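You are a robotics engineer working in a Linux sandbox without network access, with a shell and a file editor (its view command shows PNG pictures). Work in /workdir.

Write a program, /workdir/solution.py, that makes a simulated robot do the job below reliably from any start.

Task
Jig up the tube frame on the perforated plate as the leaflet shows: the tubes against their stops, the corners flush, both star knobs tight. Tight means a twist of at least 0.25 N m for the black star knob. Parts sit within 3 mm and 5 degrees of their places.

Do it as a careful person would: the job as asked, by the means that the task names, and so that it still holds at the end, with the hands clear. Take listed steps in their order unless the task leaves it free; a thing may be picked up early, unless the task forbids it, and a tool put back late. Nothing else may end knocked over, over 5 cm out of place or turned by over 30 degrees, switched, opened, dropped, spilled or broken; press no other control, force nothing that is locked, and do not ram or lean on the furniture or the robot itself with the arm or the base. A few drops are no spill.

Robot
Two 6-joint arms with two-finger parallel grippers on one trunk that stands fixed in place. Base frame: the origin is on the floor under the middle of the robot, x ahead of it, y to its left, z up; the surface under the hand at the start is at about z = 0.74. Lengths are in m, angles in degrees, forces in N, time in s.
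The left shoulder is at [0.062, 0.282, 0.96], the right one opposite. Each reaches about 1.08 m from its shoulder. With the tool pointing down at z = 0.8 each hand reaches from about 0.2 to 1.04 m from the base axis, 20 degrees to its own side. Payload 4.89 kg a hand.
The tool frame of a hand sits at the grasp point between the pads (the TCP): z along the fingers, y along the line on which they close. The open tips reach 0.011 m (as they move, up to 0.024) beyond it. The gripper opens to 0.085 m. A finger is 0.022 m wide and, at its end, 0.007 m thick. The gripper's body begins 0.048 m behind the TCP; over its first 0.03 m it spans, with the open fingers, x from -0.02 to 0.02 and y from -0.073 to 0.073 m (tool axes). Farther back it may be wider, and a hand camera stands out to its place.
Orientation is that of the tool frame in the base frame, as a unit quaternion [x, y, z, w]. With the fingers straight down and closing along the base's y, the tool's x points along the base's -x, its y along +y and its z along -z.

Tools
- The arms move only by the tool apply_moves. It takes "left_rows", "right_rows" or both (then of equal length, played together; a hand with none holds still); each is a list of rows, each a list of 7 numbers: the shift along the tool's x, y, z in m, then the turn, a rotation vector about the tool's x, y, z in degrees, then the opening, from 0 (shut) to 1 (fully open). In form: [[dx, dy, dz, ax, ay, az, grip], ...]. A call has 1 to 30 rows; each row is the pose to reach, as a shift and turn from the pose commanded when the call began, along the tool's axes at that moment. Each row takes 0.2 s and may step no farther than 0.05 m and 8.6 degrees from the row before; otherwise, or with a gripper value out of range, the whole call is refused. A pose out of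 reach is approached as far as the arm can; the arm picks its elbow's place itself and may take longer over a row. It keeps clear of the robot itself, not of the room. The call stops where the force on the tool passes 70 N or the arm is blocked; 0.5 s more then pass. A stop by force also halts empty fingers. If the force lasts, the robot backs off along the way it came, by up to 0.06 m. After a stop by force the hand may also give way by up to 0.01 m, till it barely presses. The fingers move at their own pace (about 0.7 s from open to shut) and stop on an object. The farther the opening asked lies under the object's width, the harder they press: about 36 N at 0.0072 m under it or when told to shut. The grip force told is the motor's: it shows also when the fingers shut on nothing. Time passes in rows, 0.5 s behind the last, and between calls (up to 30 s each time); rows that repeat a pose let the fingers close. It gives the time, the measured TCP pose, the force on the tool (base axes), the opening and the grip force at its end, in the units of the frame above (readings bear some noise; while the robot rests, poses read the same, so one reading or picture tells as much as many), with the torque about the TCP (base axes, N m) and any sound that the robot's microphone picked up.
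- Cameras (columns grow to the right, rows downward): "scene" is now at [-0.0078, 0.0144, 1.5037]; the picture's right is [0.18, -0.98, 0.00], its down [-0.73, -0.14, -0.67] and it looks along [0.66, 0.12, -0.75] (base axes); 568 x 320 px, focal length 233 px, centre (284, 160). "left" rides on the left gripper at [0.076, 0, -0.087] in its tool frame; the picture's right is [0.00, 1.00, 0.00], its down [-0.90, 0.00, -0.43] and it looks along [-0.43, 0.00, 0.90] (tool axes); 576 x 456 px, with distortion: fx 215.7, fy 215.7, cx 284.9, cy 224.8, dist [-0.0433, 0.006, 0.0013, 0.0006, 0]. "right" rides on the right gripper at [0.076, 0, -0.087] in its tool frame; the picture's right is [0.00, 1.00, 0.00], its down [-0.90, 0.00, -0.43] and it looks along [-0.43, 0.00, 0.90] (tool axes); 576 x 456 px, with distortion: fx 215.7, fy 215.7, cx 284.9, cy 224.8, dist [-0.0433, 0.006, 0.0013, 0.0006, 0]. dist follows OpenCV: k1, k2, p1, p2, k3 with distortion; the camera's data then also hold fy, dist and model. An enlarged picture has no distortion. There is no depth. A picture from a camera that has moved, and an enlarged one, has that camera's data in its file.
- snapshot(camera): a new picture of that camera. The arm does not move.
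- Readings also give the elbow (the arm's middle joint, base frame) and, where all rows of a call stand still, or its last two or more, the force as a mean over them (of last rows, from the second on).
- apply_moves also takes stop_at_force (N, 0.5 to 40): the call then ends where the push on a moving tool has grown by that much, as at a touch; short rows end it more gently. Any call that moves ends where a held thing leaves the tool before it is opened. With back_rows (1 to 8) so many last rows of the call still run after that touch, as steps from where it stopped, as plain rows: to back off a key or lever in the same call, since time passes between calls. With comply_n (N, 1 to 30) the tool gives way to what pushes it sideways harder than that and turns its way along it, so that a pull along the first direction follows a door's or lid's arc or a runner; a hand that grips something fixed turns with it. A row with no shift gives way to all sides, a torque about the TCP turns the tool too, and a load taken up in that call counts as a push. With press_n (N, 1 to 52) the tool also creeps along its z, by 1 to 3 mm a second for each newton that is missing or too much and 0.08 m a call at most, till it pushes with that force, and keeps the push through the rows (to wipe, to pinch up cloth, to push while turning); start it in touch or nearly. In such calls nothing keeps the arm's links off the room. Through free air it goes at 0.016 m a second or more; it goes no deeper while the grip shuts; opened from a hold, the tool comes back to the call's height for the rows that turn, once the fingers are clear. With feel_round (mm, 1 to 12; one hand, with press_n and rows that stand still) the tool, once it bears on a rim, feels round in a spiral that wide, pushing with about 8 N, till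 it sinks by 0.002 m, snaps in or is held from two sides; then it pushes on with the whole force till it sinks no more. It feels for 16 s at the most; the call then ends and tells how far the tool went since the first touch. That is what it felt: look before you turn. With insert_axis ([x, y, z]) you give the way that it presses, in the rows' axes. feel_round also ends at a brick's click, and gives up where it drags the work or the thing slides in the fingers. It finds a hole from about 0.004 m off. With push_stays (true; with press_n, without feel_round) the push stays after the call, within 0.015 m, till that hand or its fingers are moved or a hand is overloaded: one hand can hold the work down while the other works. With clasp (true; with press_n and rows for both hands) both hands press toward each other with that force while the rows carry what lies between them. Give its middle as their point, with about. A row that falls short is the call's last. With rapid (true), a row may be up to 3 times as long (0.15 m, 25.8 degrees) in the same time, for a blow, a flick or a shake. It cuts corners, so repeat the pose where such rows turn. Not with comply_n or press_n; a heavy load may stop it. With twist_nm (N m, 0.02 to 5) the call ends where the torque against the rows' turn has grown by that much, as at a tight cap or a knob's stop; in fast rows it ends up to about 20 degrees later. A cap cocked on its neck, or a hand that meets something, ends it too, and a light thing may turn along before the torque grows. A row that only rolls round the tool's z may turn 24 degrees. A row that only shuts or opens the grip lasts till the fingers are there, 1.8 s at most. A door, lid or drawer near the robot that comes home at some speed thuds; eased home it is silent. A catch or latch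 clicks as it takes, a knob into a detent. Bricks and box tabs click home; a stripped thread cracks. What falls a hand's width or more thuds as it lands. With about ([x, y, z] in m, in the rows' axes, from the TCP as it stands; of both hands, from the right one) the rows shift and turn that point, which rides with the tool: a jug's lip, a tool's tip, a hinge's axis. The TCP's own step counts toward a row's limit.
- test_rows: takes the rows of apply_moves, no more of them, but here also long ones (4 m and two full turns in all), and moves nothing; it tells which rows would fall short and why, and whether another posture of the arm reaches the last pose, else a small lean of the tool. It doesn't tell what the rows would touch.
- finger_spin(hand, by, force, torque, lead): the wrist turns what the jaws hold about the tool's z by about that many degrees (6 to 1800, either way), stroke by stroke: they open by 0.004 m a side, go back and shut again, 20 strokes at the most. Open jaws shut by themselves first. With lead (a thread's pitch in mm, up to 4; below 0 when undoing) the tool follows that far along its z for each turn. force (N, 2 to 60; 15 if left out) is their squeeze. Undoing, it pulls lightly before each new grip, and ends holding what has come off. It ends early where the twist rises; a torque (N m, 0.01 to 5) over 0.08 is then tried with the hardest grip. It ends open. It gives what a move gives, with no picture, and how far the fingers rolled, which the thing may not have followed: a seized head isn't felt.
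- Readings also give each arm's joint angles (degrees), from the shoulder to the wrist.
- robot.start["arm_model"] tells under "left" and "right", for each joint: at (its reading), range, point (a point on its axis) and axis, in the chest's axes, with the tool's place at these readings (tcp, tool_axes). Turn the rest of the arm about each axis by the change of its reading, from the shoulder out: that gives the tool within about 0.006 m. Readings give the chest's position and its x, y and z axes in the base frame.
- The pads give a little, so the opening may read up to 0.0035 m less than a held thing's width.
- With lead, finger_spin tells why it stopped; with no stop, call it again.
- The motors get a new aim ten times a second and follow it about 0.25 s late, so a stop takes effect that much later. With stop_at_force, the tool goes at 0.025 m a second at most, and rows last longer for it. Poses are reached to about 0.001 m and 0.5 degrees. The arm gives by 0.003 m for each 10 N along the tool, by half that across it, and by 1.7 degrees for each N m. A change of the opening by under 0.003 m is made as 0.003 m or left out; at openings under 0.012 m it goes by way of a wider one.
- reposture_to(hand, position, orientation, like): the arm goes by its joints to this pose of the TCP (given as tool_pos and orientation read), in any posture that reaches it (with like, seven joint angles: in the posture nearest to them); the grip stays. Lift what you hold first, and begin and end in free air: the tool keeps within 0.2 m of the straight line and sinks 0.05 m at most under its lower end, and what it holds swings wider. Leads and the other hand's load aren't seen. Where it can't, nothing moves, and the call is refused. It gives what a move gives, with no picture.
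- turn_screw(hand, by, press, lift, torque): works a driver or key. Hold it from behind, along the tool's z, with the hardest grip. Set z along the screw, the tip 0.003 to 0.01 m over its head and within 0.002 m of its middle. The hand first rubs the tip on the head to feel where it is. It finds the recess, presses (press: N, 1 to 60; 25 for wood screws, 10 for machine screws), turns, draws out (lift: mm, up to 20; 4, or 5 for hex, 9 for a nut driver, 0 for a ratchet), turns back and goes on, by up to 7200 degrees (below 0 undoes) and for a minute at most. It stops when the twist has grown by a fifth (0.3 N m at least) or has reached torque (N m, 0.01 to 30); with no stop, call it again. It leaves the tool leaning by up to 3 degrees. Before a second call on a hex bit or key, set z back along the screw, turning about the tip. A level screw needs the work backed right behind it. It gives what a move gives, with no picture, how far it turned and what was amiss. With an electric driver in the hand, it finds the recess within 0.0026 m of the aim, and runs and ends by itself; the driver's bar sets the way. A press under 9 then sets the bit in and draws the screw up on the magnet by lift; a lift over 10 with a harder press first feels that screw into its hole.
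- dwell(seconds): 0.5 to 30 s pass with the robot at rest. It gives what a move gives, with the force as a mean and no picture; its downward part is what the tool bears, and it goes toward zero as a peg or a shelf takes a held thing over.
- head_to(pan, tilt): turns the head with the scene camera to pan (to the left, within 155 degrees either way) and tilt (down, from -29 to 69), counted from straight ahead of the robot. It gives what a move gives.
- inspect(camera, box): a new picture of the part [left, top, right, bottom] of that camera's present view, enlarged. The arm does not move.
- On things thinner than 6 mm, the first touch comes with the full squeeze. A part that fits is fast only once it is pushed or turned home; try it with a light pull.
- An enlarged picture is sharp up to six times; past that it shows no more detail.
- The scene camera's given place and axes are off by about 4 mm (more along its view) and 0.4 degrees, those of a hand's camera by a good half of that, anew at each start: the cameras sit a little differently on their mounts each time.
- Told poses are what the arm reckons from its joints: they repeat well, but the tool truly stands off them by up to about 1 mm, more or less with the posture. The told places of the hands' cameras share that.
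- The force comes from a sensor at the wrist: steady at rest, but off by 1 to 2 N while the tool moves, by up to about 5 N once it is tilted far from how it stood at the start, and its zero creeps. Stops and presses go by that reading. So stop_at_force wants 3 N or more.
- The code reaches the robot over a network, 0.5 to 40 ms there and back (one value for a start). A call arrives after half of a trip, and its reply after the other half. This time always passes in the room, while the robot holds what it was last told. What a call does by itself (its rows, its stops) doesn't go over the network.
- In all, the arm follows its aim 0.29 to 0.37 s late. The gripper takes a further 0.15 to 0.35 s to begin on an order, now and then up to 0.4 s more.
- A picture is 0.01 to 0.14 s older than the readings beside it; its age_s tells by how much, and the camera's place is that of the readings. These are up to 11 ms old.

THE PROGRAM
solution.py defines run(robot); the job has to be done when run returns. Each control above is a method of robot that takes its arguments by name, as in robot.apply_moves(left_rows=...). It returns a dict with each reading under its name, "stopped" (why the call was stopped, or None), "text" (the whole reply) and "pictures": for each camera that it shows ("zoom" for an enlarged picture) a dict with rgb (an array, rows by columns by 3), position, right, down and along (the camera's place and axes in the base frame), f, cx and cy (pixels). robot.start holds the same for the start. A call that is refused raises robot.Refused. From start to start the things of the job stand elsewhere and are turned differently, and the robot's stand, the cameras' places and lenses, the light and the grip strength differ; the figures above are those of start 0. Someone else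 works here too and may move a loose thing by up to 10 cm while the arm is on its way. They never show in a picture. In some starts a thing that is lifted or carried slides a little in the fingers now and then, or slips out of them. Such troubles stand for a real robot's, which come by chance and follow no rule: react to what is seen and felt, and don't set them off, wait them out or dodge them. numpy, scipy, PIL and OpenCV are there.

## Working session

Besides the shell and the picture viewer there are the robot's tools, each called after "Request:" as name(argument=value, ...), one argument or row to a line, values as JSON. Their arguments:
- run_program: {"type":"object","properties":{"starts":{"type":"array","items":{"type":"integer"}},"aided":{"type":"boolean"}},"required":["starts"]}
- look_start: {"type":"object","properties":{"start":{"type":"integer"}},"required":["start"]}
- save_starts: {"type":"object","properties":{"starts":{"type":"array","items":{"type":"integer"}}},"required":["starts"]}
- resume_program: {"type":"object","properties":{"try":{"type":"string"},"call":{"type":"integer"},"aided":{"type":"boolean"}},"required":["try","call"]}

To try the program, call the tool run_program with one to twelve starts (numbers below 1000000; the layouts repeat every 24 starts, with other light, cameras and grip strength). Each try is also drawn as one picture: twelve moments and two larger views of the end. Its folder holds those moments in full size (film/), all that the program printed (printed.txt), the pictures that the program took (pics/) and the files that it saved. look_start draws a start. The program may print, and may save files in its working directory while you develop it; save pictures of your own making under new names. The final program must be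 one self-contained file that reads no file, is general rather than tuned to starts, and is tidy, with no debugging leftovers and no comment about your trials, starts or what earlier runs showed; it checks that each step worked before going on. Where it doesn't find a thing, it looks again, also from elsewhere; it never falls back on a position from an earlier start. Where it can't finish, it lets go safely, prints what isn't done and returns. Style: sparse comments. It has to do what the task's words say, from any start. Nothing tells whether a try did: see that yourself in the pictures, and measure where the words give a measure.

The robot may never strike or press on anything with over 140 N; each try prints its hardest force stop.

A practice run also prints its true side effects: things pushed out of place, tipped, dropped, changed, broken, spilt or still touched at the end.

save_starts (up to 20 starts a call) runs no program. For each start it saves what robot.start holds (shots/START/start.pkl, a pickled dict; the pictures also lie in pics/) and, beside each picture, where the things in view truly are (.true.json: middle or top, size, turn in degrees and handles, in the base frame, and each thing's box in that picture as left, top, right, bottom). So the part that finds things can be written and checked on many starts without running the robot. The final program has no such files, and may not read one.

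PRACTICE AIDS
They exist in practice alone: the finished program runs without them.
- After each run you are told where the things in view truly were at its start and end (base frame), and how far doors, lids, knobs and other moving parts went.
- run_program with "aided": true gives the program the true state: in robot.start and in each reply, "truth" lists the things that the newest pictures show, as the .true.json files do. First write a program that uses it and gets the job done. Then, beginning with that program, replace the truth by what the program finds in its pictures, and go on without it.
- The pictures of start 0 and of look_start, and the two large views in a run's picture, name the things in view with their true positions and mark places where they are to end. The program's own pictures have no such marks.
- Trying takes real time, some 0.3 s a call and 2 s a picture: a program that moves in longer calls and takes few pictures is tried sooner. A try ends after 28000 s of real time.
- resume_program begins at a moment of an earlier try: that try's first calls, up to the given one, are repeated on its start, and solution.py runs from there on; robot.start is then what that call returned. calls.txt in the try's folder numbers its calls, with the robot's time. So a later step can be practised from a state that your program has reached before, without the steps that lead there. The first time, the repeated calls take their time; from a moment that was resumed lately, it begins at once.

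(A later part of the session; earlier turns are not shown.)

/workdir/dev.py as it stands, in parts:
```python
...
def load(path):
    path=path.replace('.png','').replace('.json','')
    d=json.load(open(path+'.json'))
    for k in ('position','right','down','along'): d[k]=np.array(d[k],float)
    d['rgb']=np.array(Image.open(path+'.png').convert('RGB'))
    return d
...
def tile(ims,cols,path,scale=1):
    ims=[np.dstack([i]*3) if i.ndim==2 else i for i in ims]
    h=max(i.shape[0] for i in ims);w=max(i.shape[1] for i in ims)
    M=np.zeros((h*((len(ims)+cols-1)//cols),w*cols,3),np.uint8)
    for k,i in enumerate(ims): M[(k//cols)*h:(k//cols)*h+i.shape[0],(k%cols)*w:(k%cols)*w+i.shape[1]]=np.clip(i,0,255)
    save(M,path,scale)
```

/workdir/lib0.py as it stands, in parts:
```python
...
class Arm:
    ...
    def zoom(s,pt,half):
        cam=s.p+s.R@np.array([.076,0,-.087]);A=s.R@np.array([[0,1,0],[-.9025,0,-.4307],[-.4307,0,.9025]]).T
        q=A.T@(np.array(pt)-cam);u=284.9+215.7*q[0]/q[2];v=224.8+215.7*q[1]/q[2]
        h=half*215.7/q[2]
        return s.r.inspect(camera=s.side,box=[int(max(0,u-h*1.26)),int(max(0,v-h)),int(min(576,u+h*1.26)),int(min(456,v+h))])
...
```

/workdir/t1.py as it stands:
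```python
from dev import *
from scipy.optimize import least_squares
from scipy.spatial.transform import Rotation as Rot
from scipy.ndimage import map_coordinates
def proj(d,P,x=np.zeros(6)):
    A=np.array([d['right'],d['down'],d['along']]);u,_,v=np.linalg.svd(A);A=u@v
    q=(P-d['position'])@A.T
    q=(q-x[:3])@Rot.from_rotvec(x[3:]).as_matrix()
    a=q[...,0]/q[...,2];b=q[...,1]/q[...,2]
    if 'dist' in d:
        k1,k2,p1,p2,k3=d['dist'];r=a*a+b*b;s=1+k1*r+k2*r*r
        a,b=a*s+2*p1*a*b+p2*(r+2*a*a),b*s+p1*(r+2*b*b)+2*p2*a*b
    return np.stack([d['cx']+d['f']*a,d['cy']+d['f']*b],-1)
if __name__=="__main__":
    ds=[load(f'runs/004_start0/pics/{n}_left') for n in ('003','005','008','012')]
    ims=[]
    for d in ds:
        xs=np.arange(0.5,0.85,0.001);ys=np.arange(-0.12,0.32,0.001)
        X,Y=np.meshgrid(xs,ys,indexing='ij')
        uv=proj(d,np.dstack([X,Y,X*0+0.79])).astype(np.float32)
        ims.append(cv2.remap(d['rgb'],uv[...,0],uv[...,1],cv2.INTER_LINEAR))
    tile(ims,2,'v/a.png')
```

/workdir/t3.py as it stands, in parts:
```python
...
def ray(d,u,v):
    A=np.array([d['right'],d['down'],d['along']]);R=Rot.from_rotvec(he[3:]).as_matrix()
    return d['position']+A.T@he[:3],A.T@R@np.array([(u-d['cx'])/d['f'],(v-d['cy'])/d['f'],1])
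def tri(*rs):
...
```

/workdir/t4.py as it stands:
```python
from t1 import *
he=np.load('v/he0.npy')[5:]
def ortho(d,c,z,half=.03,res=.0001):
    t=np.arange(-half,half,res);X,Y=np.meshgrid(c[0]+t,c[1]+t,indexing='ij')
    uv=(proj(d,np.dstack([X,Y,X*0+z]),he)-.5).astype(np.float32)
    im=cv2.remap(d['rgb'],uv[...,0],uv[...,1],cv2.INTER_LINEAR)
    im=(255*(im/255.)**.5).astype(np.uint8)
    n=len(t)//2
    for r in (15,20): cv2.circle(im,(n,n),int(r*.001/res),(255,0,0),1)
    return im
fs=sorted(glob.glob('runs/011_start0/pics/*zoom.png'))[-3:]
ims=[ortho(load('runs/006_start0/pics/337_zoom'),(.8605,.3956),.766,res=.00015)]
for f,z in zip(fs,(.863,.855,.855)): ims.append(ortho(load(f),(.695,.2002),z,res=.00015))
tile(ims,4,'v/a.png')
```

Request:
resume_program(
  try="009_start0",
  call=78,
)

```text
start 0: the program ran to its end; ended at 338 s after 152 calls; force stops 0; side effects: none; picture: runs/013_start0/film.png
truly, at the start (base frame, m): silver stop middle [0.57, 0.38, 0.766], turned -90.0 degrees; silver stop middle [0.529, 0.18, 0.76], turned -149.0 degrees; silver stop middle [0.62, 0.38, 0.766], turned -90.0 degrees; silver stop middle [0.62, 0.33, 0.766], turned -90.0 degrees; silver stop middle [0.67, 0.38, 0.766], turned -90.0 degrees; silver stop middle [0.67, 0.33, 0.766], turned -90.0 degrees; brass locating pin middle [0.514, 0.358, 0.764], turned 111.0 degrees; long square tube middle [0.673, -0.115, 0.752], turned -11.0 degrees; short square tube middle [0.628, -0.279, 0.752], turned -1.0 degrees; orange clamp bar middle [0.592, 0.493, 0.746], turned 140.0 degrees; thrust ring middle [0.534, 0.612, 0.744], turned -15.0 degrees; long square tube middle [0.66, -0.196, 0.752], turned 0.0 degrees; short square tube middle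 [0.781, -0.283, 0.752], turned 10.0 degrees; orange clamp bar middle [0.719, 0.529, 0.746], turned -8.0 degrees; thrust ring middle [0.779, 0.406, 0.744], turned 159.0 degrees; drilled cross plate middle [0.75, -0.427, 0.745], turned 121.0 degrees
truly, at the end (base frame, m): silver stop middle [0.57, 0.38, 0.766], turned -90.0 degrees; silver stop middle [0.529, 0.18, 0.76], turned -149.0 degrees; silver stop middle [0.62, 0.38, 0.766], turned -90.0 degrees; silver stop middle [0.62, 0.33, 0.766], turned -90.0 degrees; silver stop middle [0.67, 0.38, 0.766], turned -90.0 degrees; silver stop middle [0.67, 0.33, 0.766], turned -90.0 degrees; brass locating pin middle [0.85, 0.524, 0.764], turned 12.0 degrees; brass locating pin middle [0.514, 0.358, 0.764], turned 111.0 degrees; long square tube middle [0.769, 0.101, 0.794], turned 90.0 degrees; short square tube middle [0.628, -0.279, 0.752], turned -1.0 degrees; orange clamp bar middle [0.592, 0.493, 0.746], turned 140.0 degrees; long square tube middle [0.621, 0.1, 0.794], turned 90.0 degrees; short square tube middle [0.781, -0.283, 0.752], turned 10.0 degrees; orange clamp bar middle [0.696, 0.2, 0.813], turned -90.0 degrees; thrust ring middle [0.696, 0.199, 0.823], turned 159.0 degrees; drilled cross plate middle [0.75, -0.427, 0.745], turned 121.0 degrees
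turn l t 138.5 p [0.6949 0.2    0.8712] F [0.6 0.  0.5] T [0.04, 0.08, 0.07] w 0.0441 35.4  
-152.4
turn l t 150.1 p [0.6956 0.2003 0.8702] F [ 0.3 -1.1  0. ] T [0.08, 0.02, 0.05] w 0.0435 35.8  
-152.2
turn l t 161.9 p [0.6951 0.1999 0.8693] F [ 0.6 -0.1 -0.1] T [0.01, 0.0, 0.04] w 0.0435 35.4  
-152.2
turn l t 173.8 p [0.6945 0.2    0.8676] F [-1.4 -3.3  0.8] T [0.06, 0.09, 0.05] w 0.0441 35.6  
-152.6
turn l t 185.5 p [0.6951 0.2001 0.8665] F [ 0.8 -0.2  0.8] T [0.05, 0.05, 0.05] w 0.0435 35.4  
-152.4
turn l t 197.1 p [0.6951 0.2    0.8654] F [0.9 0.2 0.5] T [-0.05, 0.09, 0.02] w 0.0435 35.5  
-152.1
turn l t 207.8 p [0.695  0.2003 0.8643] F [ 0.  -0.1  0.5] T [0.1, 0.09, -0.34] w 0.0432 34.5 stopped in row 13 (left hand): the torque grew by the amount asked; the commanded pose is now the measured one 
-69.5
grip l t 213.1 p [0.6949 0.2001 0.8645] F [-0.8  0.7  2.7] T [0.05, 0.35, 0.06] w 0.0435 35.7  
64.3 [0.44 0.17 0.29 0.14 0.08 0.22] 0.22
56.0 [0.4  0.2  0.23 0.22 0.07 0.22] 0.22
47.7 [ 0.17  0.05  0.03 -0.02  0.   -0.11] 0.02
39.7 [ 0.24  0.11  0.18 -0.03 -0.08  0.09] 0.08
32.2 [0.6  0.35 0.43 0.38 0.32 0.35] 0.4
spin l t 256.5 p [0.6949 0.2004 0.8642] F [ 0.4 -0.2  0.4] T [0.03, 0.05, 0.01] w 0.0641 0.0 the twist at the wrist rose to the torque asked for ['fingers rolled: 0.0', 'strokes: 2']
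30.2
spin l t 269.8 p [0.6946 0.2003 0.8644] F [ 0.5 -0.3  0.4] T [0.06, 0.06, 0.0] w 0.0641 0.1 the twist at the wrist rose to the torque asked for ['fingers rolled: 0.0', 'strokes: 2']
28.7
grip l t 271.9 p [0.6946 0.2002 0.8645] F [ 0.7 -0.8  0.5] T [-0.32, -0.03, 0.07] w 0.0432 35.4  
19.0 [0.22 0.12 0.23 0.33] 0.22 []
8.8 [-0.05 -0.13 -0.05  0.07] -0.04 []
-0.7 [0.52 0.41 0.45 0.42] 0.45 []
-11.1 [0.32 0.21 0.13 0.  ] 0.16 []
-20.9 [ 0.19 -0.01 -0.14 -0.14] -0.03 []
-30.9 [ 0.35  0.02  0.26 -0.03] 0.15 []
-40.9 [0.14 0.23 0.12 0.11] 0.15 []
-51.0 [0.15 0.11 0.18 0.16] 0.15 []
-61.2 [ 0.16 -0.08 -0.05  0.06] 0.02 []
-70.8 [0.36 0.28 0.26 0.28] 0.3 []
-81.1 [0.14 0.05 0.05 0.01] 0.06 []
-90.9 [0.38 0.18 0.18 0.14] 0.22 []
-100.7 [0.3  0.22 0.2  0.18] 0.22 []
-111.0 [ 0.1   0.12  0.01 -0.02] 0.05 []
grip l t 336.6 p [0.6948 0.2001 0.8644] F [ 0.5 -0.3  0.2] T [0.05, 0.05, 0.0] w 0.0609 0.0
```

```bash
cd /workdir; cut -c1-260 runs/013_start0/printed.txt | tail -34 | head -16
```

```text
turn l t 173.8 p [0.6945 0.2    0.8676] F [-1.4 -3.3  0.8] T [0.06, 0.09, 0.05] w 0.0441 35.6  
-152.6
turn l t 185.5 p [0.6951 0.2001 0.8665] F [ 0.8 -0.2  0.8] T [0.05, 0.05, 0.05] w 0.0435 35.4  
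-152.4
turn l t 197.1 p [0.6951 0.2    0.8654] F [0.9 0.2 0.5] T [-0.05, 0.09, 0.02] w 0.0435 35.5  
-152.1
turn l t 207.8 p [0.695  0.2003 0.8643] F [ 0.  -0.1  0.5] T [0.1, 0.09, -0.34] w 0.0432 34.5 stopped in row 13 (left hand): the torque grew by the amount asked; the commanded pose is now the measured one 
-69.5
grip l t 213.1 p [0.6949 0.2001 0.8645] F [-0.8  0.7  2.7] T [0.05, 0.35, 0.06] w 0.0435 35.7  
64.3 [0.44 0.17 0.29 0.14 0.08 0.22] 0.22
56.0 [0.4  0.2  0.23 0.22 0.07 0.22] 0.22
47.7 [ 0.17  0.05  0.03 -0.02  0.   -0.11] 0.02
39.7 [ 0.24  0.11  0.18 -0.03 -0.08  0.09] 0.08
32.2 [0.6  0.35 0.43 0.38 0.32 0.35] 0.4
spin l t 256.5 p [0.6949 0.2004 0.8642] F [ 0.4 -0.2  0.4] T [0.03, 0.05, 0.01] w 0.0641 0.0 the twist at the wrist rose to the torque asked for ['fingers rolled: 0.0', 'strokes: 2']
30.2
```

```bash
cd /workdir; cat >> t4.py <<'EOF'
fs=sorted(glob.glob('runs/012_start0/pics/*zoom.png'))[-2:]+sorted(glob.glob('runs/013_start0/pics/*zoom.png'))[-1:]
tile([ortho(load(f),(.695,.2002),.854,res=.00015) for f in fs],4,'v/a.png')
EOF
python3 t4.py
```

```text
(no output)
```

View /workdir/v/a.png

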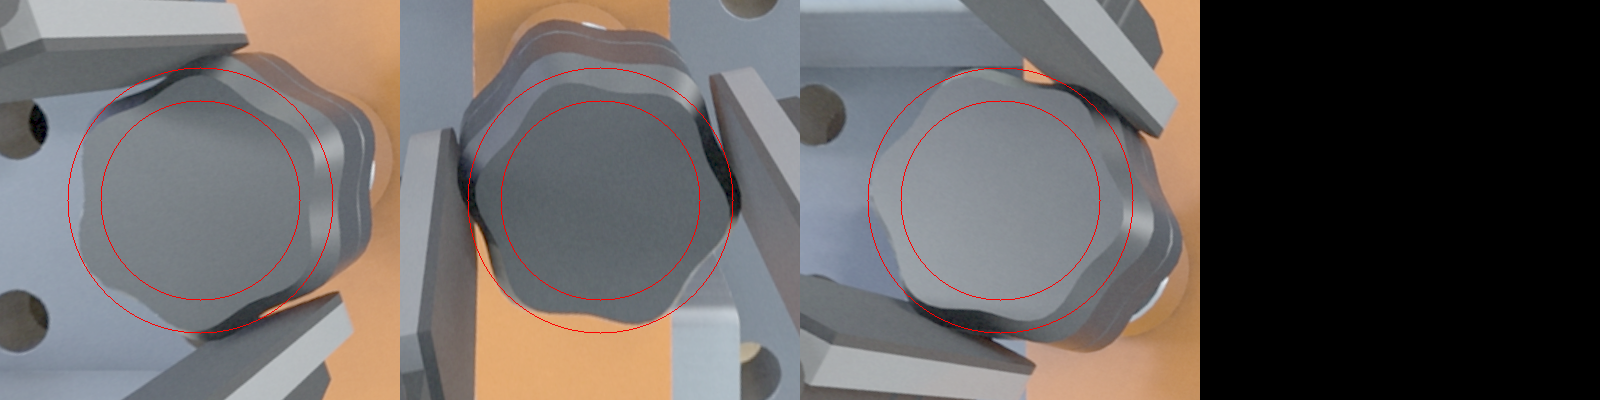

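```bash
mkdir -p /workdir/src; cd /workdir
cat > src/p1_geometry.py <<'EOF'
"""Jig up the tube frame on the perforated plate, in the leaflet's order.

Stops go in B1 F1 A3 G3 B5 F5 and pins in D2 D4; then come the long tubes, short tubes,
cross plate, clamp bars, thrust rings and star knobs. Lengths are in m, angles in degrees.
"""
from dataclasses import dataclass, field, replace

import cv2
import numpy as np
from scipy.optimize import least_squares
from scipy.spatial.transform import Rotation

MM = 0.001
TABLE = 0.740
PLATE_TOP = TABLE + 42 * MM
RACK_TOP = TABLE + 24 * MM
STUD_TOP = PLATE_TOP + 62 * MM
HOLE_PITCH = 50 * MM
THREAD_PITCH = 1.5 * MM
STUDS = ("B3", "F3")
HOLES = [c + r for c in "ABCDEFG" for r in "12345" if c + r not in STUDS]
UP = np.array([0.0, 0.0, 1.0])
DOWN = np.diag([-1.0, 1.0, -1.0])


# ---------------------------------------------------------------- geometry

def turn(vector):
    return Rotation.from_rotvec(np.asarray(vector, float), degrees=True).as_matrix()


def turn_of(matrix):
    return Rotation.from_matrix(matrix).as_rotvec(degrees=True)


def rot_y(angle):
    c, s = np.cos(np.radians(angle)), np.sin(np.radians(angle))
    return np.array([[c, 0, s], [0, 1, 0], [-s, 0, c]])


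def rot_z(angle):
    c, s = np.cos(np.radians(angle)), np.sin(np.radians(angle))
    return np.array([[c, -s, 0], [s, c, 0], [0, 0, 1]])


def unit(v):
    return v / (np.linalg.norm(v, axis=-1, keepdims=True) + 1e-12)


def wrap(angle, period=360):
    return (angle + period / 2) % period - period / 2


def heading(v):
    return float(np.degrees(np.arctan2(v[1], v[0])))


def apart(a, b):
    return float(np.hypot(a[0] - b[0], a[1] - b[1]))


class Pose:
    def __init__(self, p, R=None):
        self.p = np.array(p, float)
        self.R = np.eye(3) if R is None else R

    def __matmul__(self, other):
        return Pose(self.p + self.R @ other.p, self.R @ other.R)

    def inverse(self):
        return Pose(-self.R.T @ self.p, self.R.T)

    def to_world(self, points):
        return np.asarray(points) @ self.R.T + self.p

    def to_local(self, points):
        return (np.asarray(points) - self.p) @ self.R

    def shifted(self, shift):
        return Pose(self.p + shift, self.R)

    def at_height(self, z):
        return Pose([self.p[0], self.p[1], z], self.R)

    def toward(self, other, share):
        return Pose(self.p + share * (other.p - self.p), self.R @ turn(share * turn_of(self.R.T @ other.R)))

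    @property
    def yaw(self):
        return heading(self.R[:, 0])


def hole(name):
    """A hole's place in the plate's frame, whose origin is the middle of its top."""
    return np.array([int(name[1]) - 3, 3 - "ABCDEFG".index(name[0]), 0]) * HOLE_PITCH


# ---------------------------------------------------------------- shapes

def circle(radius, z, centre=(0, 0), lobes=0.0, count=None):
    """Points of a level circle (or six-lobed star) and their tangents."""
    count = count or int(np.clip(radius * 4000, 16, 72))
    a = np.linspace(0, 2 * np.pi, count, endpoint=False)[:, None] + [0, 1e-3]
    r = radius * (1 + lobes * np.cos(6 * a))
    points = np.stack([centre[0] + r * np.cos(a), centre[1] + r * np.sin(a), z + 0 * a], -1)
    return points[:, 0], unit(points[:, 1] - points[:, 0])


def segment(a, b, count):
    a, b = np.array(a, float), np.array(b, float)
    share = (np.arange(count)[:, None] + 0.5) / count
    return a + share * (b - a), np.tile(unit(b - a), (count, 1))


def joined(curves):
    return tuple(np.concatenate(c) for c in zip(*curves))


class Turned:
    """A part turned about its z axis; the profile holds (radius, z, lobes) in mm, from the foot up."""

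    def __init__(self, profile, solids, bore=()):
        self.profile = np.array([(r * MM, z * MM, lobes) for r, z, lobes in profile])
        self.bore = [(r * MM, z * MM) for r, z in bore]
        self.solids = [(r * MM, None, z0 * MM, z1 * MM) for r, z0, z1 in solids]
        self.height = self.profile[-1, 1]
        self.radius = max(s[0] for s in self.solids)

    def contains(self, points):
        r, z, lobes = self.profile.T
        z = z + np.arange(len(z)) * 1e-9
        outer = np.interp(points[..., 2], z, r, left=0, right=0)
        angle = np.arctan2(points[..., 1], points[..., 0])
        outer = outer * (1 + np.interp(points[..., 2], z, lobes) * np.cos(6 * angle))
        radial = np.hypot(points[..., 0], points[..., 1])
        inner = np.interp(points[..., 2], *np.array(self.bore).T[::-1]) + 0.05 * MM if self.bore else -1
        return (radial < outer - 0.05 * MM) & (radial > inner)

    def edges(self, eye):
        """The rims and outline that can be seen from the eye."""
        curves = [circle(r, z, lobes=lobes) for r, z, lobes in self.profile]
        curves += [circle(r, z) for r, z in self.bore]
        toward, distance = np.arctan2(eye[1], eye[0]), np.hypot(eye[0], eye[1])
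        for (r0, z0, lobes), (r1, z1, _) in zip(self.profile, self.profile[1:]):
            if r0 == r1 and not lobes and distance > 2 * r0:
                for a in toward + np.arccos(r0 / distance) * np.array([-1, 1]):
                    x, y = r0 * np.cos(a), r0 * np.sin(a)
                    curves.append(segment((x, y, z0), (x, y, z1), int((z1 - z0) / (1.5 * MM))))
        points, tangents = joined(curves)
        steps = np.geomspace(0.3 * MM, 60 * MM, 40)[:, None]
        seen = ~self.contains(points[:, None] + unit(eye - points)[:, None] * steps).any(1)
        return points[seen], tangents[seen]


class Block:
    """A bar or tube along its x axis, with holes through its top; sizes in mm."""

    def __init__(self, length, width, height, holes=(), rounding=0.0):
        self.length, self.width, self.height = length * MM, width * MM, height * MM
        self.holes = [(x * MM, r * MM) for x, r in holes]
        self.rounding = rounding * MM
        self.solids = [(self.length / 2, self.width / 2, 0, self.height)]
        self.radius = np.hypot(self.length, self.width) / 2

    def edges(self, eye):
        a, b, h, c = self.length / 2, self.width / 2 - self.rounding, self.height, self.rounding
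        curves = [segment((-a, s * b, h - c), (a, s * b, h - c), 40) for s in (-1, 1)]
        curves += [segment((s * a, c - b, h), (s * a, b - c, h), 20) for s in (-1, 1)]
        curves += [circle(r, h, (x, 0), count=32) for x, r in self.holes]
        return joined(curves)


class Plate:
    solids = [(125 * MM, 175 * MM, TABLE - PLATE_TOP, 0)]
    rims = joined([circle(8 * MM, 0, hole(name), count=20) for name in HOLES])

    def edges(self, eye):
        return self.rims


SHAPES = {
    "stop": Turned([(6.9, 0, 0), (7.7, 0.8, 0), (7.7, 18, 0), (12.5, 18, 0), (12.5, 39, 0), (11.5, 40, 0)],
                   [(7.7, 0, 18), (12.5, 18, 40)]),
    "pin": Turned([(6.9, 0, 0), (7.7, 0.8, 0), (7.7, 18, 0), (11, 18, 0), (11, 25.3, 0), (10.3, 26, 0),
                   (6, 26, 0), (6, 41, 0), (3.5, 48, 0)], [(7.7, 0, 18), (11, 18, 26), (6, 26, 48)]),
    "ring": Turned([(13, 0, 0), (13.8, 0.8, 0), (13.8, 8.2, 0), (13, 9, 0)], [(13.8, 0, 9)],
                   bore=[(6.3, 0), (5.3, 1), (5.3, 8), (6.3, 9)]),
    "knob": Turned([(10, 0, 0), (10, 12, 0), (20.7, 12, 0.06), (20.7, 23, 0.06), (18.3, 26, 0.06)],
                   [(10, 0, 12), (22, 12, 26)]),
    "long tube": Block(274, 25, 25, rounding=0.7),
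    "short tube": Block(123, 25, 25, rounding=0.7),
    "cross plate": Block(123, 40, 10, holes=[(-50, 6.4), (50, 6.4)]),
    "bar": Block(160, 40, 12, holes=[(0, 5.5)]),
    "plate": Plate(),
}


# ---------------------------------------------------------------- the hand's outline

CAMERA_AT = np.array([0.076, 0, -0.087])
FULL_OPENING = 0.085


def tip_reach(opening):
    """How far the finger tips stand beyond the TCP."""
    link = 57.5 * MM
    return 24 * MM - link + np.sqrt(link ** 2 - (opening / 2 - 5.7 * MM) ** 2)


def hand_boxes(opening):
    """Fingers, links and palm as (low corner, high corner) in the tool frame."""
    tip, pad = tip_reach(opening), opening / 2
    boxes = []
    for half_x, inner, outer, start, end in ((11, 0, 7.5, 0, 38), (8, 7, 14, 6, 40), (14, 0, 22, 39, 48),
                                             (19, 0, 32, 45, 60), (20, -4, 42, 60, 80)):
        low = np.array([-half_x * MM, pad + inner * MM, tip - end * MM])
        high = np.array([half_x * MM, min(pad + outer * MM, 0.076), tip - start * MM])
        boxes += [(low, high), (low * [1, -1, 1], high * [1, -1, 1])]
    boxes.append((np.array([-0.021, -0.074, -0.085]), np.array([0.021, 0.074, -0.047])))
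    return boxes


def box_grid(low, high, spacing):
    """Points on the surface of a box."""
    counts = [int(np.ceil(abs(b - a) / spacing)) + 1 for a, b in zip(low, high)]
    index = np.indices(counts).reshape(3, -1).T
    last = np.maximum(np.array(counts) - 1, 1)
    return low + (high - low) * (index / last)[((index == 0) | (index == last)).any(1)]
EOF
cat > src/p2_camera.py <<'EOF'


# ---------------------------------------------------------------- pictures

def sample(image, uv):
    flat = (uv.reshape(-1, 2) - 0.5).astype(np.float32)
    count = len(flat)
    flat = np.pad(flat, ((0, -count % 512), (0, 0))).reshape(-1, 512, 2)
    values = cv2.remap(image, flat, None, cv2.INTER_LINEAR)
    return values.reshape(-1, *image.shape[2:])[:count].reshape(*uv.shape[:-1], *image.shape[2:])


class View:
    """A picture and its camera; the mount corrects the camera's told place."""

    def __init__(self, picture, mount=None, tool=None, opening=None):
        self.rgb = np.asarray(picture["rgb"], np.float32)
        u, _, v = np.linalg.svd(np.array([picture[k] for k in ("right", "down", "along")], float).T)
        self.told = Pose(picture["position"], u @ v)
        self.camera = self.told @ mount if mount else self.told
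        self.f, self.centre = picture["f"], np.array([picture["cx"], picture["cy"]])
        self.distortion = picture.get("dist")
        self.tool, self.opening = tool, opening
        self.tensors = {}
        self.free = np.zeros(self.rgb.shape[:2], np.float32)
        self.free[2:-2, 2:-2] = 1
        self.frame = self.free.copy()
        if tool:
            for low, high in hand_boxes(opening):
                corners = self.project(tool.to_world(box_grid(low, high, 0.02)))
                cv2.fillConvexPoly(self.free, cv2.convexHull(np.clip(corners, -2e4, 2e4).astype(np.int32)), 0)

    def project(self, points, camera=None):
        q = (camera or self.camera).to_local(points)
        xy = q[..., :2] / np.maximum(q[..., 2:], 1e-3)
        if self.distortion is not None:
            k1, k2, p1, p2 = self.distortion[:4]
            x, y = xy[..., 0], xy[..., 1]
            r = np.minimum(x * x + y * y, 4)
            gain = 1 + k1 * r + k2 * r * r
            xy = np.stack([x * gain + 2 * p1 * x * y + p2 * (r + 2 * x * x),
                           y * gain + 2 * p2 * x * y + p1 * (r + 2 * y * y)], -1)
        return xy * self.f + self.centre

    def pixel_size(self, point):
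        return float(np.linalg.norm(point - self.camera.p)) / self.f

    def shows(self, points):
        return sample(self.free, self.project(points)) > 0.99

    def gradients(self, blur):
        """Colour structure tensor, in units of the picture's noise."""
        if blur not in self.tensors:
            image = cv2.GaussianBlur(np.sqrt(self.rgb + 6), (0, 0), blur)
            gx, gy = cv2.Sobel(image, -1, 1, 0) * blur / 8, cv2.Sobel(image, -1, 0, 1) * blur / 8
            tensor = np.dstack([(gx * gx).sum(2), (gx * gy).sum(2), (gy * gy).sum(2)])
            noise = np.percentile((tensor[..., 0] + tensor[..., 2])[::3, ::3], 35)
            self.tensors[blur] = tensor / np.float32(6 * noise + 0.002)
        return self.tensors[blur]

    def edge_strength(self, uv, normals, blur):
        """Squared colour gradient across a curve, less what runs along it."""
        xx, xy, yy = np.moveaxis(sample(self.gradients(blur), uv), -1, 0)
        nx, ny = normals[..., 0], normals[..., 1]
        across = xx * nx * nx + 2 * xy * nx * ny + yy * ny * ny
        return np.maximum(across - 4 * (xx + yy - across), 0)

    def outline(self, shape, pose, held=False):
        """The shape's edge points in view (in its own frame), their pixels and their normals."""
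        points, tangents = shape.edges(pose.to_local(self.camera.p))
        world = pose.to_world(points)
        uv = self.project(world)
        along = unit(self.project(pose.to_world(points + tangents * 1e-4)) - uv)
        seen = sample(self.free, uv) > 0.99
        if held:
            between = abs(self.tool.to_local(world)[:, 1]) < self.opening / 2 + 1.5 * MM
            seen |= between & (sample(self.frame, uv) > 0.99) & (self.tool.to_local(world)[:, 0] > -0.03)
        return points[seen], uv[seen], (along[:, ::-1] * [1, -1])[seen]

    def edge_offsets(self, uv, normals, reach, blur):
        """The offset in pixels from each point to the edge near it, and whether there is one."""
        steps = np.arange(-reach - 1, reach + 1.01, 0.5)
        g = np.sqrt(self.edge_strength(uv[:, None] + normals[:, None] * steps[:, None], normals[:, None], blur))
        peaks = (g[:, 1:-1] >= g[:, :-2]) & (g[:, 1:-1] > g[:, 2:])
        merit = peaks * np.sqrt(g[:, 1:-1]) * np.exp(-0.7 * (steps[1:-1] / reach) ** 2)
        k = merit.argmax(1) + 1
        a, b, c = (g[np.arange(len(g)), np.clip(k + j, 0, len(steps) - 1)] for j in (-2, 0, 2))
        offset = steps[k] + np.clip(0.5 * (a - c) / np.minimum(a - 2 * b + c, -1e-6), -0.5, 0.5)
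        return offset, (merit.max(1) > 0) & (b > 1)


def moved(pose, motions, amounts, pivot):
    """The pose after a sum of motions, each a shift and a turn about the pivot."""
    motion = np.asarray(amounts) @ motions
    R = turn(motion[3:])
    return Pose(pivot + R @ (pose.p - pivot) + motion[:3], R @ pose.R)


def shift_along(axis):
    return np.r_[np.asarray(axis) * MM, 0, 0, 0]


def turn_about(axis):
    return np.r_[0, 0, 0, axis]


SLIDE = np.array([shift_along([1, 0, 0]), shift_along([0, 1, 0])])
SLIDE_AND_TURN = np.vstack([SLIDE, turn_about(UP)])


def search(view, shape, poses, axes, spans, held=False):
    """The best match of the shape's edges among the poses, each shifted over a grid along the axes."""
    best = (-1.0, poses[0])
    size = view.pixel_size(poses[0].p)
    blur = min((1, 2, 3, 5), key=lambda b: abs(b - max(spans) / size / 16))
    grids = [np.linspace(-s, s, 2 * int(np.ceil(s / size / blur)) + 1) for s in spans]
    shifts = np.stack(np.meshgrid(*grids), -1).reshape(-1, len(spans))
    for pose in poses:
        points, uv, normals = view.outline(shape, pose, held)
        if len(points) < 20:
            continue
        thin = slice(None, None, len(points) // 120 + 1)
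        world, uv, normals = pose.to_world(points[thin]), uv[thin], normals[thin]
        rates = np.array([(view.project(world + axis * MM) - uv) / MM for axis in axes])
        g = np.sqrt(view.edge_strength(uv + np.tensordot(shifts, rates, 1), normals, blur))
        scores = (g / (g + 2)).mean(1)
        if scores.max() > best[0]:
            best = (float(scores.max()), pose.shifted(shifts[scores.argmax()] @ np.array(axes)))
    return best


def refine(view, shape, pose, motions, doubt=None, pivot=None, held=False, reaches=(4, 2.5, 1.5)):
    """Fit the shape's edges to the picture. Gives the pose and the share of edge points that agree."""
    pivot = pose.p if pivot is None else pivot
    weights = 1 / np.array(doubt if doubt is not None else [5.0] * len(motions))
    x, agree = np.zeros(len(motions)), 0.0
    for reach in reaches:
        points, uv, normals = view.outline(shape, moved(pose, motions, x, pivot), held)
        if len(points) < 20:
            return pose, 0.0
        offset, found = view.edge_offsets(uv, normals, reach, 1)
        if found.sum() < 12:
            return pose, 0.0
        rates = np.array([((view.project(moved(pose, motions, x + 0.1 * e, pivot).to_world(points)) - uv)
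                           * normals).sum(1) / 0.1 for e in np.eye(len(x))]).T
        step = np.zeros(len(x))
        for _ in range(6):
            w = found / (1 + ((offset - rates @ step) / (0.2 + 0.25 * reach)) ** 2) ** 2
            step = np.linalg.solve((rates.T * w) @ rates + np.diag(weights ** 2),
                                   (rates.T * w) @ offset - weights ** 2 * x)
        x += step
        agree = float((found & (abs(offset - rates @ step) < 1.2)).mean())
    return moved(pose, motions, x, pivot), agree


def plan_view(view, image, low, high, z, size):
    """The image as seen from straight above at height z; rows run along x and columns along y."""
    x, y = np.meshgrid(np.arange(low[0], high[0], size), np.arange(low[1], high[1], size), indexing="ij")
    uv = view.project(np.dstack([x, y, np.full_like(x, z)]))
    return sample(image, uv), sample(view.free, uv) > 0.99


def find_plate(views):
    """Rough pose of the plate, from its grid of dark holes."""
    low, high, size = np.array([0.2, -0.7]), np.array([1.3, 0.7]), 2.5 * MM
    spots = 0
    for view in views:
        blue, seen = plan_view(view, np.log(view.rgb[..., 2] + 10), low, high, PLATE_TOP, size)
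        closed = cv2.morphologyEx(blue, cv2.MORPH_CLOSE, np.ones((11, 11)))
        dark = np.minimum(closed - blue, 0.5) * seen
        spots = spots + cv2.GaussianBlur(dark, (0, 0), 1.5) - cv2.GaussianBlur(dark, (0, 0), 5)
    best = (0.0, None)
    for yaw in np.arange(-40, 40.1, 1.0):
        kernel = np.zeros((161, 161), np.float32)
        for name in HOLES:
            kernel[tuple(np.round(80 + (rot_z(yaw) @ hole(name))[:2] / size).astype(int))] = 1 / len(HOLES)
        score = cv2.filter2D(spots, -1, kernel, borderType=cv2.BORDER_CONSTANT)
        if score.max() > best[0]:
            at = low + size * np.array(np.unravel_index(score.argmax(), score.shape))
            best = (float(score.max()), Pose([*at, PLATE_TOP], rot_z(yaw)))
    return best[1] if best[0] > 0.06 else None


def calibrate(views, plate):
    """The camera's mount error and the plate's pose, from views of the plate with the wrist turned."""
    motions = np.vstack([SLIDE_AND_TURN, shift_along(UP)])
    shape = SHAPES["plate"]
    found = []
    for view in views:
        _, pose = search(view, shape, [plate @ Pose([0, 0, 0], rot_z(a)) for a in (-1, 0, 1)],
                         np.eye(3)[:2], (12 * MM, 12 * MM))
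        pose, agree = refine(view, shape, pose, np.vstack([motions, [turn_about(e) for e in np.eye(3)[:2]]]),
                             reaches=(5, 4, 2.5, 1.5))
        points, uv, normals = view.outline(shape, pose)
        offset, good = view.edge_offsets(uv, normals, 1.5, 1)
        if agree > 0.4:
            found.append((view, points[good], (uv + normals * offset[:, None])[good], normals[good]))
    if len(found) < 3:
        return None

    def unpack(x):
        return Pose(x[4:7] * MM, turn(x[7:10])), moved(plate, motions, x[:4], plate.p)

    def misfit(x):
        mount, pose = unpack(x)
        parts = [((v.project(pose.to_world(p), v.told @ mount) - uv) * n).sum(1) for v, p, uv, n in found]
        return np.concatenate(parts + [x[4:7] / 3, x[7:10] / 0.4])

    fit = least_squares(misfit, np.zeros(10), loss="soft_l1", f_scale=0.5)
    return unpack(fit.x) if np.median(abs(fit.fun)) < 0.8 else None
EOF
cat > build.sh <<'EOF'
#!/bin/sh
cd /workdir; cat src/p[0-9]_*.py > lib.py; cat lib.py $1 > solution.py
EOF
chmod +x build.sh; ./build.sh; cat > t5.py <<'EOF'
from lib import *; from dev import *; import time
for s in range(12):
    d=pickle.load(open(f'shots/{s}/start.pkl','rb'))
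    vs=[View(d['pictures']['scene'])]+[View(d['pictures'][h],None,Pose(d[h+'_tool_pos'],Rotation.from_quat(d[h+'_orientation']).as_matrix()),.085) for h in('left','right')]
    t=time.time();p=find_plate(vs);q=find_plate(vs[:1]);print(s,p.p.round(3),p.yaw,q and q.p.round(3),round(time.time()-t,2))
vs=[View(load(f'runs/004_start0/pics/{n}_left')) for n in ('003','005','008','012','015')]
m,p=calibrate(vs,Pose([.69,.104,PLATE_TOP]));print(m.p*1e3,turn_of(m.R),p.p,p.yaw)
EOF
python3 t5.py
```

```text
0 [0.698 0.105 0.782] 0.0 [0.695 0.103 0.782] 1.35
1 [ 0.798 -0.047  0.782] 0.0 [ 0.805 -0.04   0.782] 1.33
2 [0.695 0.    0.782] 0.0 [0.705 0.005 0.782] 1.35
3 [ 0.745 -0.052  0.782] 0.0 [ 0.75  -0.055  0.782] 1.34
4 [ 0.595 -0.002  0.782] 0.0 [0.592 0.    0.782] 1.36
5 [0.792 0.103 0.782] 0.0 [0.788 0.103 0.782] 1.36
6 [0.742 0.1   0.782] 0.0 [0.742 0.103 0.782] 1.33
7 [ 0.643 -0.002  0.782] 0.0 [ 0.638 -0.005  0.782] 1.31
8 [0.792 0.003 0.782] 0.0 [0.79  0.003 0.782] 1.2
9 [0.695 0.053 0.782] 0.0 [0.7   0.055 0.782] 1.24
10 [0.692 0.    0.782] 0.0 [0.695 0.    0.782] 1.21
11 [0.698 0.    0.782] 0.0 [ 0.705 -0.002  0.782] 1.22
[-0.83009369 -1.38819385 -1.15191154] [-0.21259589 -0.24387574 -0.02420373] [0.69486222 0.10040193 0.78169678] 0.05496531856114364
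```

```bash
cd /workdir; cat > src/p4_arm.py <<'EOF'


# ---------------------------------------------------------------- arms
# An aim is [x, y, z, yaw, lean]: the fingers always close along a level line, and lean
# tips them about that line, away from the hand's camera.

def aim_at(point, yaw=0.0, lean=0.0):
    return np.array([*point, yaw, lean], float)


def tool_pose(aim):
    return Pose(aim[:3], rot_z(aim[3]) @ rot_y(-aim[4]) @ DOWN)


def raised(aim, by):
    return aim + [0, 0, by, 0, 0]


def at_height(aim, z):
    return raised(aim, z - aim[2])


class Arm:
    def __init__(self, robot, side):
        self.robot, self.side = robot, side
        self.sign = 1 if side == "left" else -1
        start = robot.start
        model = start["arm_model"][side]
        used = [i for i, (low, high) in enumerate(model["range"]) if high > low]
        chest = Pose(start["chest position"], np.array(start["chest axes"]).T)
        self.used = used
        self.home = np.array(model["at"])[used]
        self.limits = np.array(model["range"])[used]
        self.points = chest.to_world(np.array(model["point"])[used])
        self.axes = unit(np.array(model["axis"])[used] @ chest.R.T)
        self.home_tool = chest @ Pose(model["tcp"], np.array(model["tool_axes"]).T)
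        self.read(start)
        self.grip = min(self.opening / FULL_OPENING, 1.0)
        self.mount = None
        self.lens = View(start["pictures"][side])
        self.camera_on_tool = self.tool.inverse() @ self.lens.told

    def read(self, reply):
        self.reply = reply
        self.tool = Pose(reply[self.side + "_tool_pos"], Rotation.from_quat(reply[self.side + "_orientation"]).as_matrix())
        self.force = np.array(reply[self.side + "_force"])
        self.torque = np.array(reply[self.side + "_wrist_torque"])
        self.opening = reply[self.side + "_gripper_width"]
        self.joints = np.array(reply[self.side + "_joint angles"])[self.used]
        yaw = heading(self.tool.R[:, 1]) - 90
        yaw += 360 * round((self.sign * (self.joints[5] - self.joints[0]) - yaw) / 360)
        ahead = rot_z(-yaw) @ self.tool.R[:, 2]
        self.aim = aim_at(self.tool.p, yaw, np.degrees(np.arctan2(ahead[0], -ahead[2])))
        return reply

    def solve(self, aim):
        """Joint angles for the aim in the arm's working posture, or None beyond its reach."""
        goal = tool_pose(aim)
        wrist = goal.p - 0.24 * goal.R[:, 2] - self.points[0]
        swing = -self.sign * heading(wrist) - 10
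        joints = np.array([swing, 25, 85, 110, 90, swing + self.sign * aim[3]], float)
        for _ in range(25):
            links, columns = Pose([0, 0, 0]), []
            for point, axis, R in zip(self.points, self.axes, turn(self.axes * (joints - self.home)[:, None])):
                columns.append((links.to_world(point), links.R @ axis))
                links = links @ Pose(point - R @ point, R)
            tool = links @ self.home_tool
            error = np.r_[goal.p - tool.p, 0.3 * np.radians(turn_of(goal.R @ tool.R.T))]
            if np.linalg.norm(error) < 0.5 * MM:
                within = (joints > self.limits[:, 0] + 8).all() and (joints < self.limits[:, 1] - 8).all()
                return joints if within and joints[2] > 18 else None
            points, axes = (np.array(c) for c in zip(*columns))
            J = np.hstack([np.cross(axes, tool.p - points), 0.3 * axes]).T
            step = np.degrees(np.linalg.solve(J.T @ J + 1e-5 * np.eye(6), J.T @ error))
            joints += step * min(1, 25 / abs(step).max())
        return None

    def reaches(self, *aims):
        return all(self.solve(aim) is not None for aim in aims)

    def play(self, rows, **options):
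        rows = [[float(v) for v in row] + [float(self.grip)] for row in rows]
        return self.read(self.robot.apply_moves(**{self.side + "_rows": rows}, **options))

    def move(self, *aims, step=0.045, settle=1, **options):
        """Go through the aims on straight lines. Gives the reason if the move was stopped."""
        path, here = [], self.aim
        for aim in aims:
            change = aim - here
            count = max(np.linalg.norm(change[:3]) / step, np.hypot(*change[3:]) / 8)
            if count > 0.02 or aim is aims[-1]:
                shares = np.linspace(0, 1, int(np.ceil(count + 1e-6)) + 1)[1:]
                if count > 0.4 and not options:
                    shares = np.insert(shares, -1, 1 - 0.2 / len(shares))
                path += [here + share * change for share in shares]
            here = aim
        path += [here] * settle
        while path:
            part, path = path[:30], path[30:]
            while abs(part[-1][3] - self.aim[3]) > 170 or abs(np.array(part)[:, 3] - self.aim[3]).max() > 170:
                path.insert(0, part.pop())
            steps = [self.tool.inverse() @ tool_pose(aim) for aim in part]
            stopped = self.play([np.r_[s.p, turn_of(s.R)] for s in steps], **options)["stopped"]
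            if stopped or np.linalg.norm(self.tool.p - part[-1][:3]) > 6 * MM:
                return stopped or "out of reach"
        return None

    def roll(self, angle, sink=0.0, step=22, **options):
        count = int(np.ceil(abs(angle) / step))
        return self.play([[0, 0, sink * k / count, 0, 0, angle * k / count] for k in range(1, count + 1)], **options)

    def set_opening(self, opening):
        self.grip = min(opening / FULL_OPENING, 1.0)

    def fingers_to(self, opening):
        self.set_opening(opening)
        self.play([np.zeros(6)])

    def look(self, points=None, box=None):
        """An enlarged picture of the box, or of what lies round the points."""
        if box is None:
            uv = self.lens.project(np.asarray(points), self.tool @ self.camera_on_tool)
            size = np.array(self.lens.rgb.shape[1::-1])
            low, high = np.clip(uv.min(0), 0, size), np.clip(uv.max(0), 0, size)
            half = np.clip(((high - low) / size).max(), 1 / 6, 1) * size / 2
            middle = np.clip((low + high) / 2, half, size - half)
            box = [*(middle - half), *(middle + half)]
        reply = self.read(self.robot.inspect(camera=self.side, box=[int(round(v)) for v in box]))
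        return View(reply["pictures"]["zoom"], self.mount, self.tool, self.opening)
EOF
cat > x_survey.py <<'EOF'

def run(robot):
    import pickle,time
    arms={s:Arm(robot,s) for s in('left','right')}
    st=robot.start['pictures']
    plate=find_plate([View(st['scene'])]+[View(st[s],None,a.tool,a.opening) for s,a in arms.items()])
    out={'views':[]}
    orig=robot.inspect
    class W:
        start=robot.start
        def apply_moves(s,**k): return robot.apply_moves(**k)
        def inspect(s,**k):
            r=robot.inspect(**k);s.last=r;return r
    w=W()
    for a in arms.values(): a.robot=w
    def keep(a,tag):
        out['views'].append(dict(tag=tag,side=a.side,pic=w.last['pictures']['zoom'],tool=(a.tool.p,a.tool.R),opening=a.opening,truth=w.last.get('truth')))
    def park(a): return aim_at([0.5,a.sign*0.55,1.05])
    R=arms['right'];R.move(park(R))
    for s,a in arms.items():
        views=[]
        c=plate.p
        for d,z,yaw in (((-.03,0),.2,0),((-.04,0),.15,-a.sign*70),((-.06,0),.15,a.sign*50)):
            aim=aim_at([c[0]+d[0],c[1]+d[1]+a.sign*.03,c[2]+z],yaw)
            r=a.move(aim,settle=2);print(s,a.reply['t'],r,a.solve(aim),a.joints,(a.aim-aim).round(4))
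            views.append(a.look(box=[108,0,468,285]));keep(a,'cal')
        a.mount,p=calibrate(views,plate);print(a.mount.p*1e3,turn_of(a.mount.R),p.p,p.yaw)
        out[s]=(a.mount.p,a.mount.R,p.p,p.R)
        for dx,dy in ((-.08,.24),(.14,.26),(.14,.46),(-.08,.46)):
            aim=aim_at([c[0]+dx+.076,c[1]+a.sign*dy,1.0])
            while not a.reaches(aim):
                aim=aim+[-.012,0,0,0,1.5]
            r=a.move(aim);print(s,a.reply['t'],r,aim.round(3),(a.aim-aim).round(4))
            a.look(box=[108,0,468,285]);keep(a,'survey')
        if s=='left': a.move(park(a))
    pickle.dump(out,open('survey.pkl','wb'))
EOF
./build.sh x_survey.py; cat > t6.py <<'EOF'
from lib import *; from dev import *; import time
class R: start=pickle.load(open('shots/0/start.pkl','rb'))
for s in('left','right'):
    a=Arm(R,s);print(a.aim,a.joints,a.solve(a.aim))
    t=time.time()
    for aim in ([.66,.1,.98,0,0],[.66,.1,.92,90,0],[.9,a.sign*.4,.77,0,0],[1.0,a.sign*.4,.77,0,0],[1.0,a.sign*.4,.77,0,15],[.6,a.sign*.4,.77,90,45],[.6,a.sign*.4,.77,-90,45],[.6,a.sign*.4,.77,0,-45],[.6,a.sign*.4,.77,0,45]): 
        j=a.solve(np.array(aim,float));print(aim,None if j is None else j.round(1))
    print(time.time()-t)
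EOF
python3 t6.py
```

```text
[0.6077 0.294  1.0624 0.     0.    ] [ -0.9   8.3  92.9 101.2  90.   -0.9] [ -0.87951115   8.20153311  92.98527239 101.19054969  90.00538774
  -0.86517422]
[0.66, 0.1, 0.98, 0, 0] [ 16.7  26.9  80.4 107.3  90.   16.7]
[0.66, 0.1, 0.92, 90, 0] [ 16.7  29.9  85.3 115.1  90.  106.7]
[0.9, 0.4, 0.77, 0, 0] [ -7.8  60.5  53.1 113.6  90.   -7.8]
[1.0, 0.4, 0.77, 0, 0] None
[1.0, 0.4, 0.77, 0, 15] [ -7.5  70.1  38.8 123.7  88.1  -7.2]
[0.6, 0.4, 0.77, 90, 45] [  5.9  38.5 112.1 144.6 134.7  98.4]
[0.6, 0.4, 0.77, -90, 45] [ -29.5   34.1  112.4  120.2   52.  -128.6]
[0.6, 0.4, 0.77, 0, -45] [-9.3 47.6 79.3 82.3 96.5 -6.6]
[0.6, 0.4, 0.77, 0, 45] [-18.2  44.4 139.4 227.3  77.3 -13.1]
0.011473655700683594
[ 0.5809 -0.2323  1.0656  0.      0.    ] [  5.8   7.1  93.8 100.9  90.    5.8] [  5.82977903   7.07698281  93.79824989 100.87350694  90.00033894
   5.81393875]
[0.66, 0.1, 0.98, 0, 0] [31.2 43.6 53.  96.6 90.  31.2]
[0.66, 0.1, 0.92, 90, 0] [ 31.2  45.4  58.8 104.2  90.  -58.8]
[0.9, -0.4, 0.77, 0, 0] [ -7.8  60.5  53.  113.6  90.   -7.8]
[1.0, -0.4, 0.77, 0, 0] None
[1.0, -0.4, 0.77, 0, 15] [ -7.5  70.1  38.7 123.7  88.1  -7.2]
[0.6, -0.4, 0.77, 90, 45] [ -29.4   34.1  112.3  120.3   52.  -128.6]
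[0.6, -0.4, 0.77, -90, 45] [  6.   38.5 112.  144.5 134.7  98.4]
[0.6, -0.4, 0.77, 0, -45] [-9.2 47.6 79.2 82.2 96.5 -6.6]
[0.6, -0.4, 0.77, 0, 45] [-18.1  44.4 139.3 227.3  77.3 -13.1]
0.011654853820800781
```

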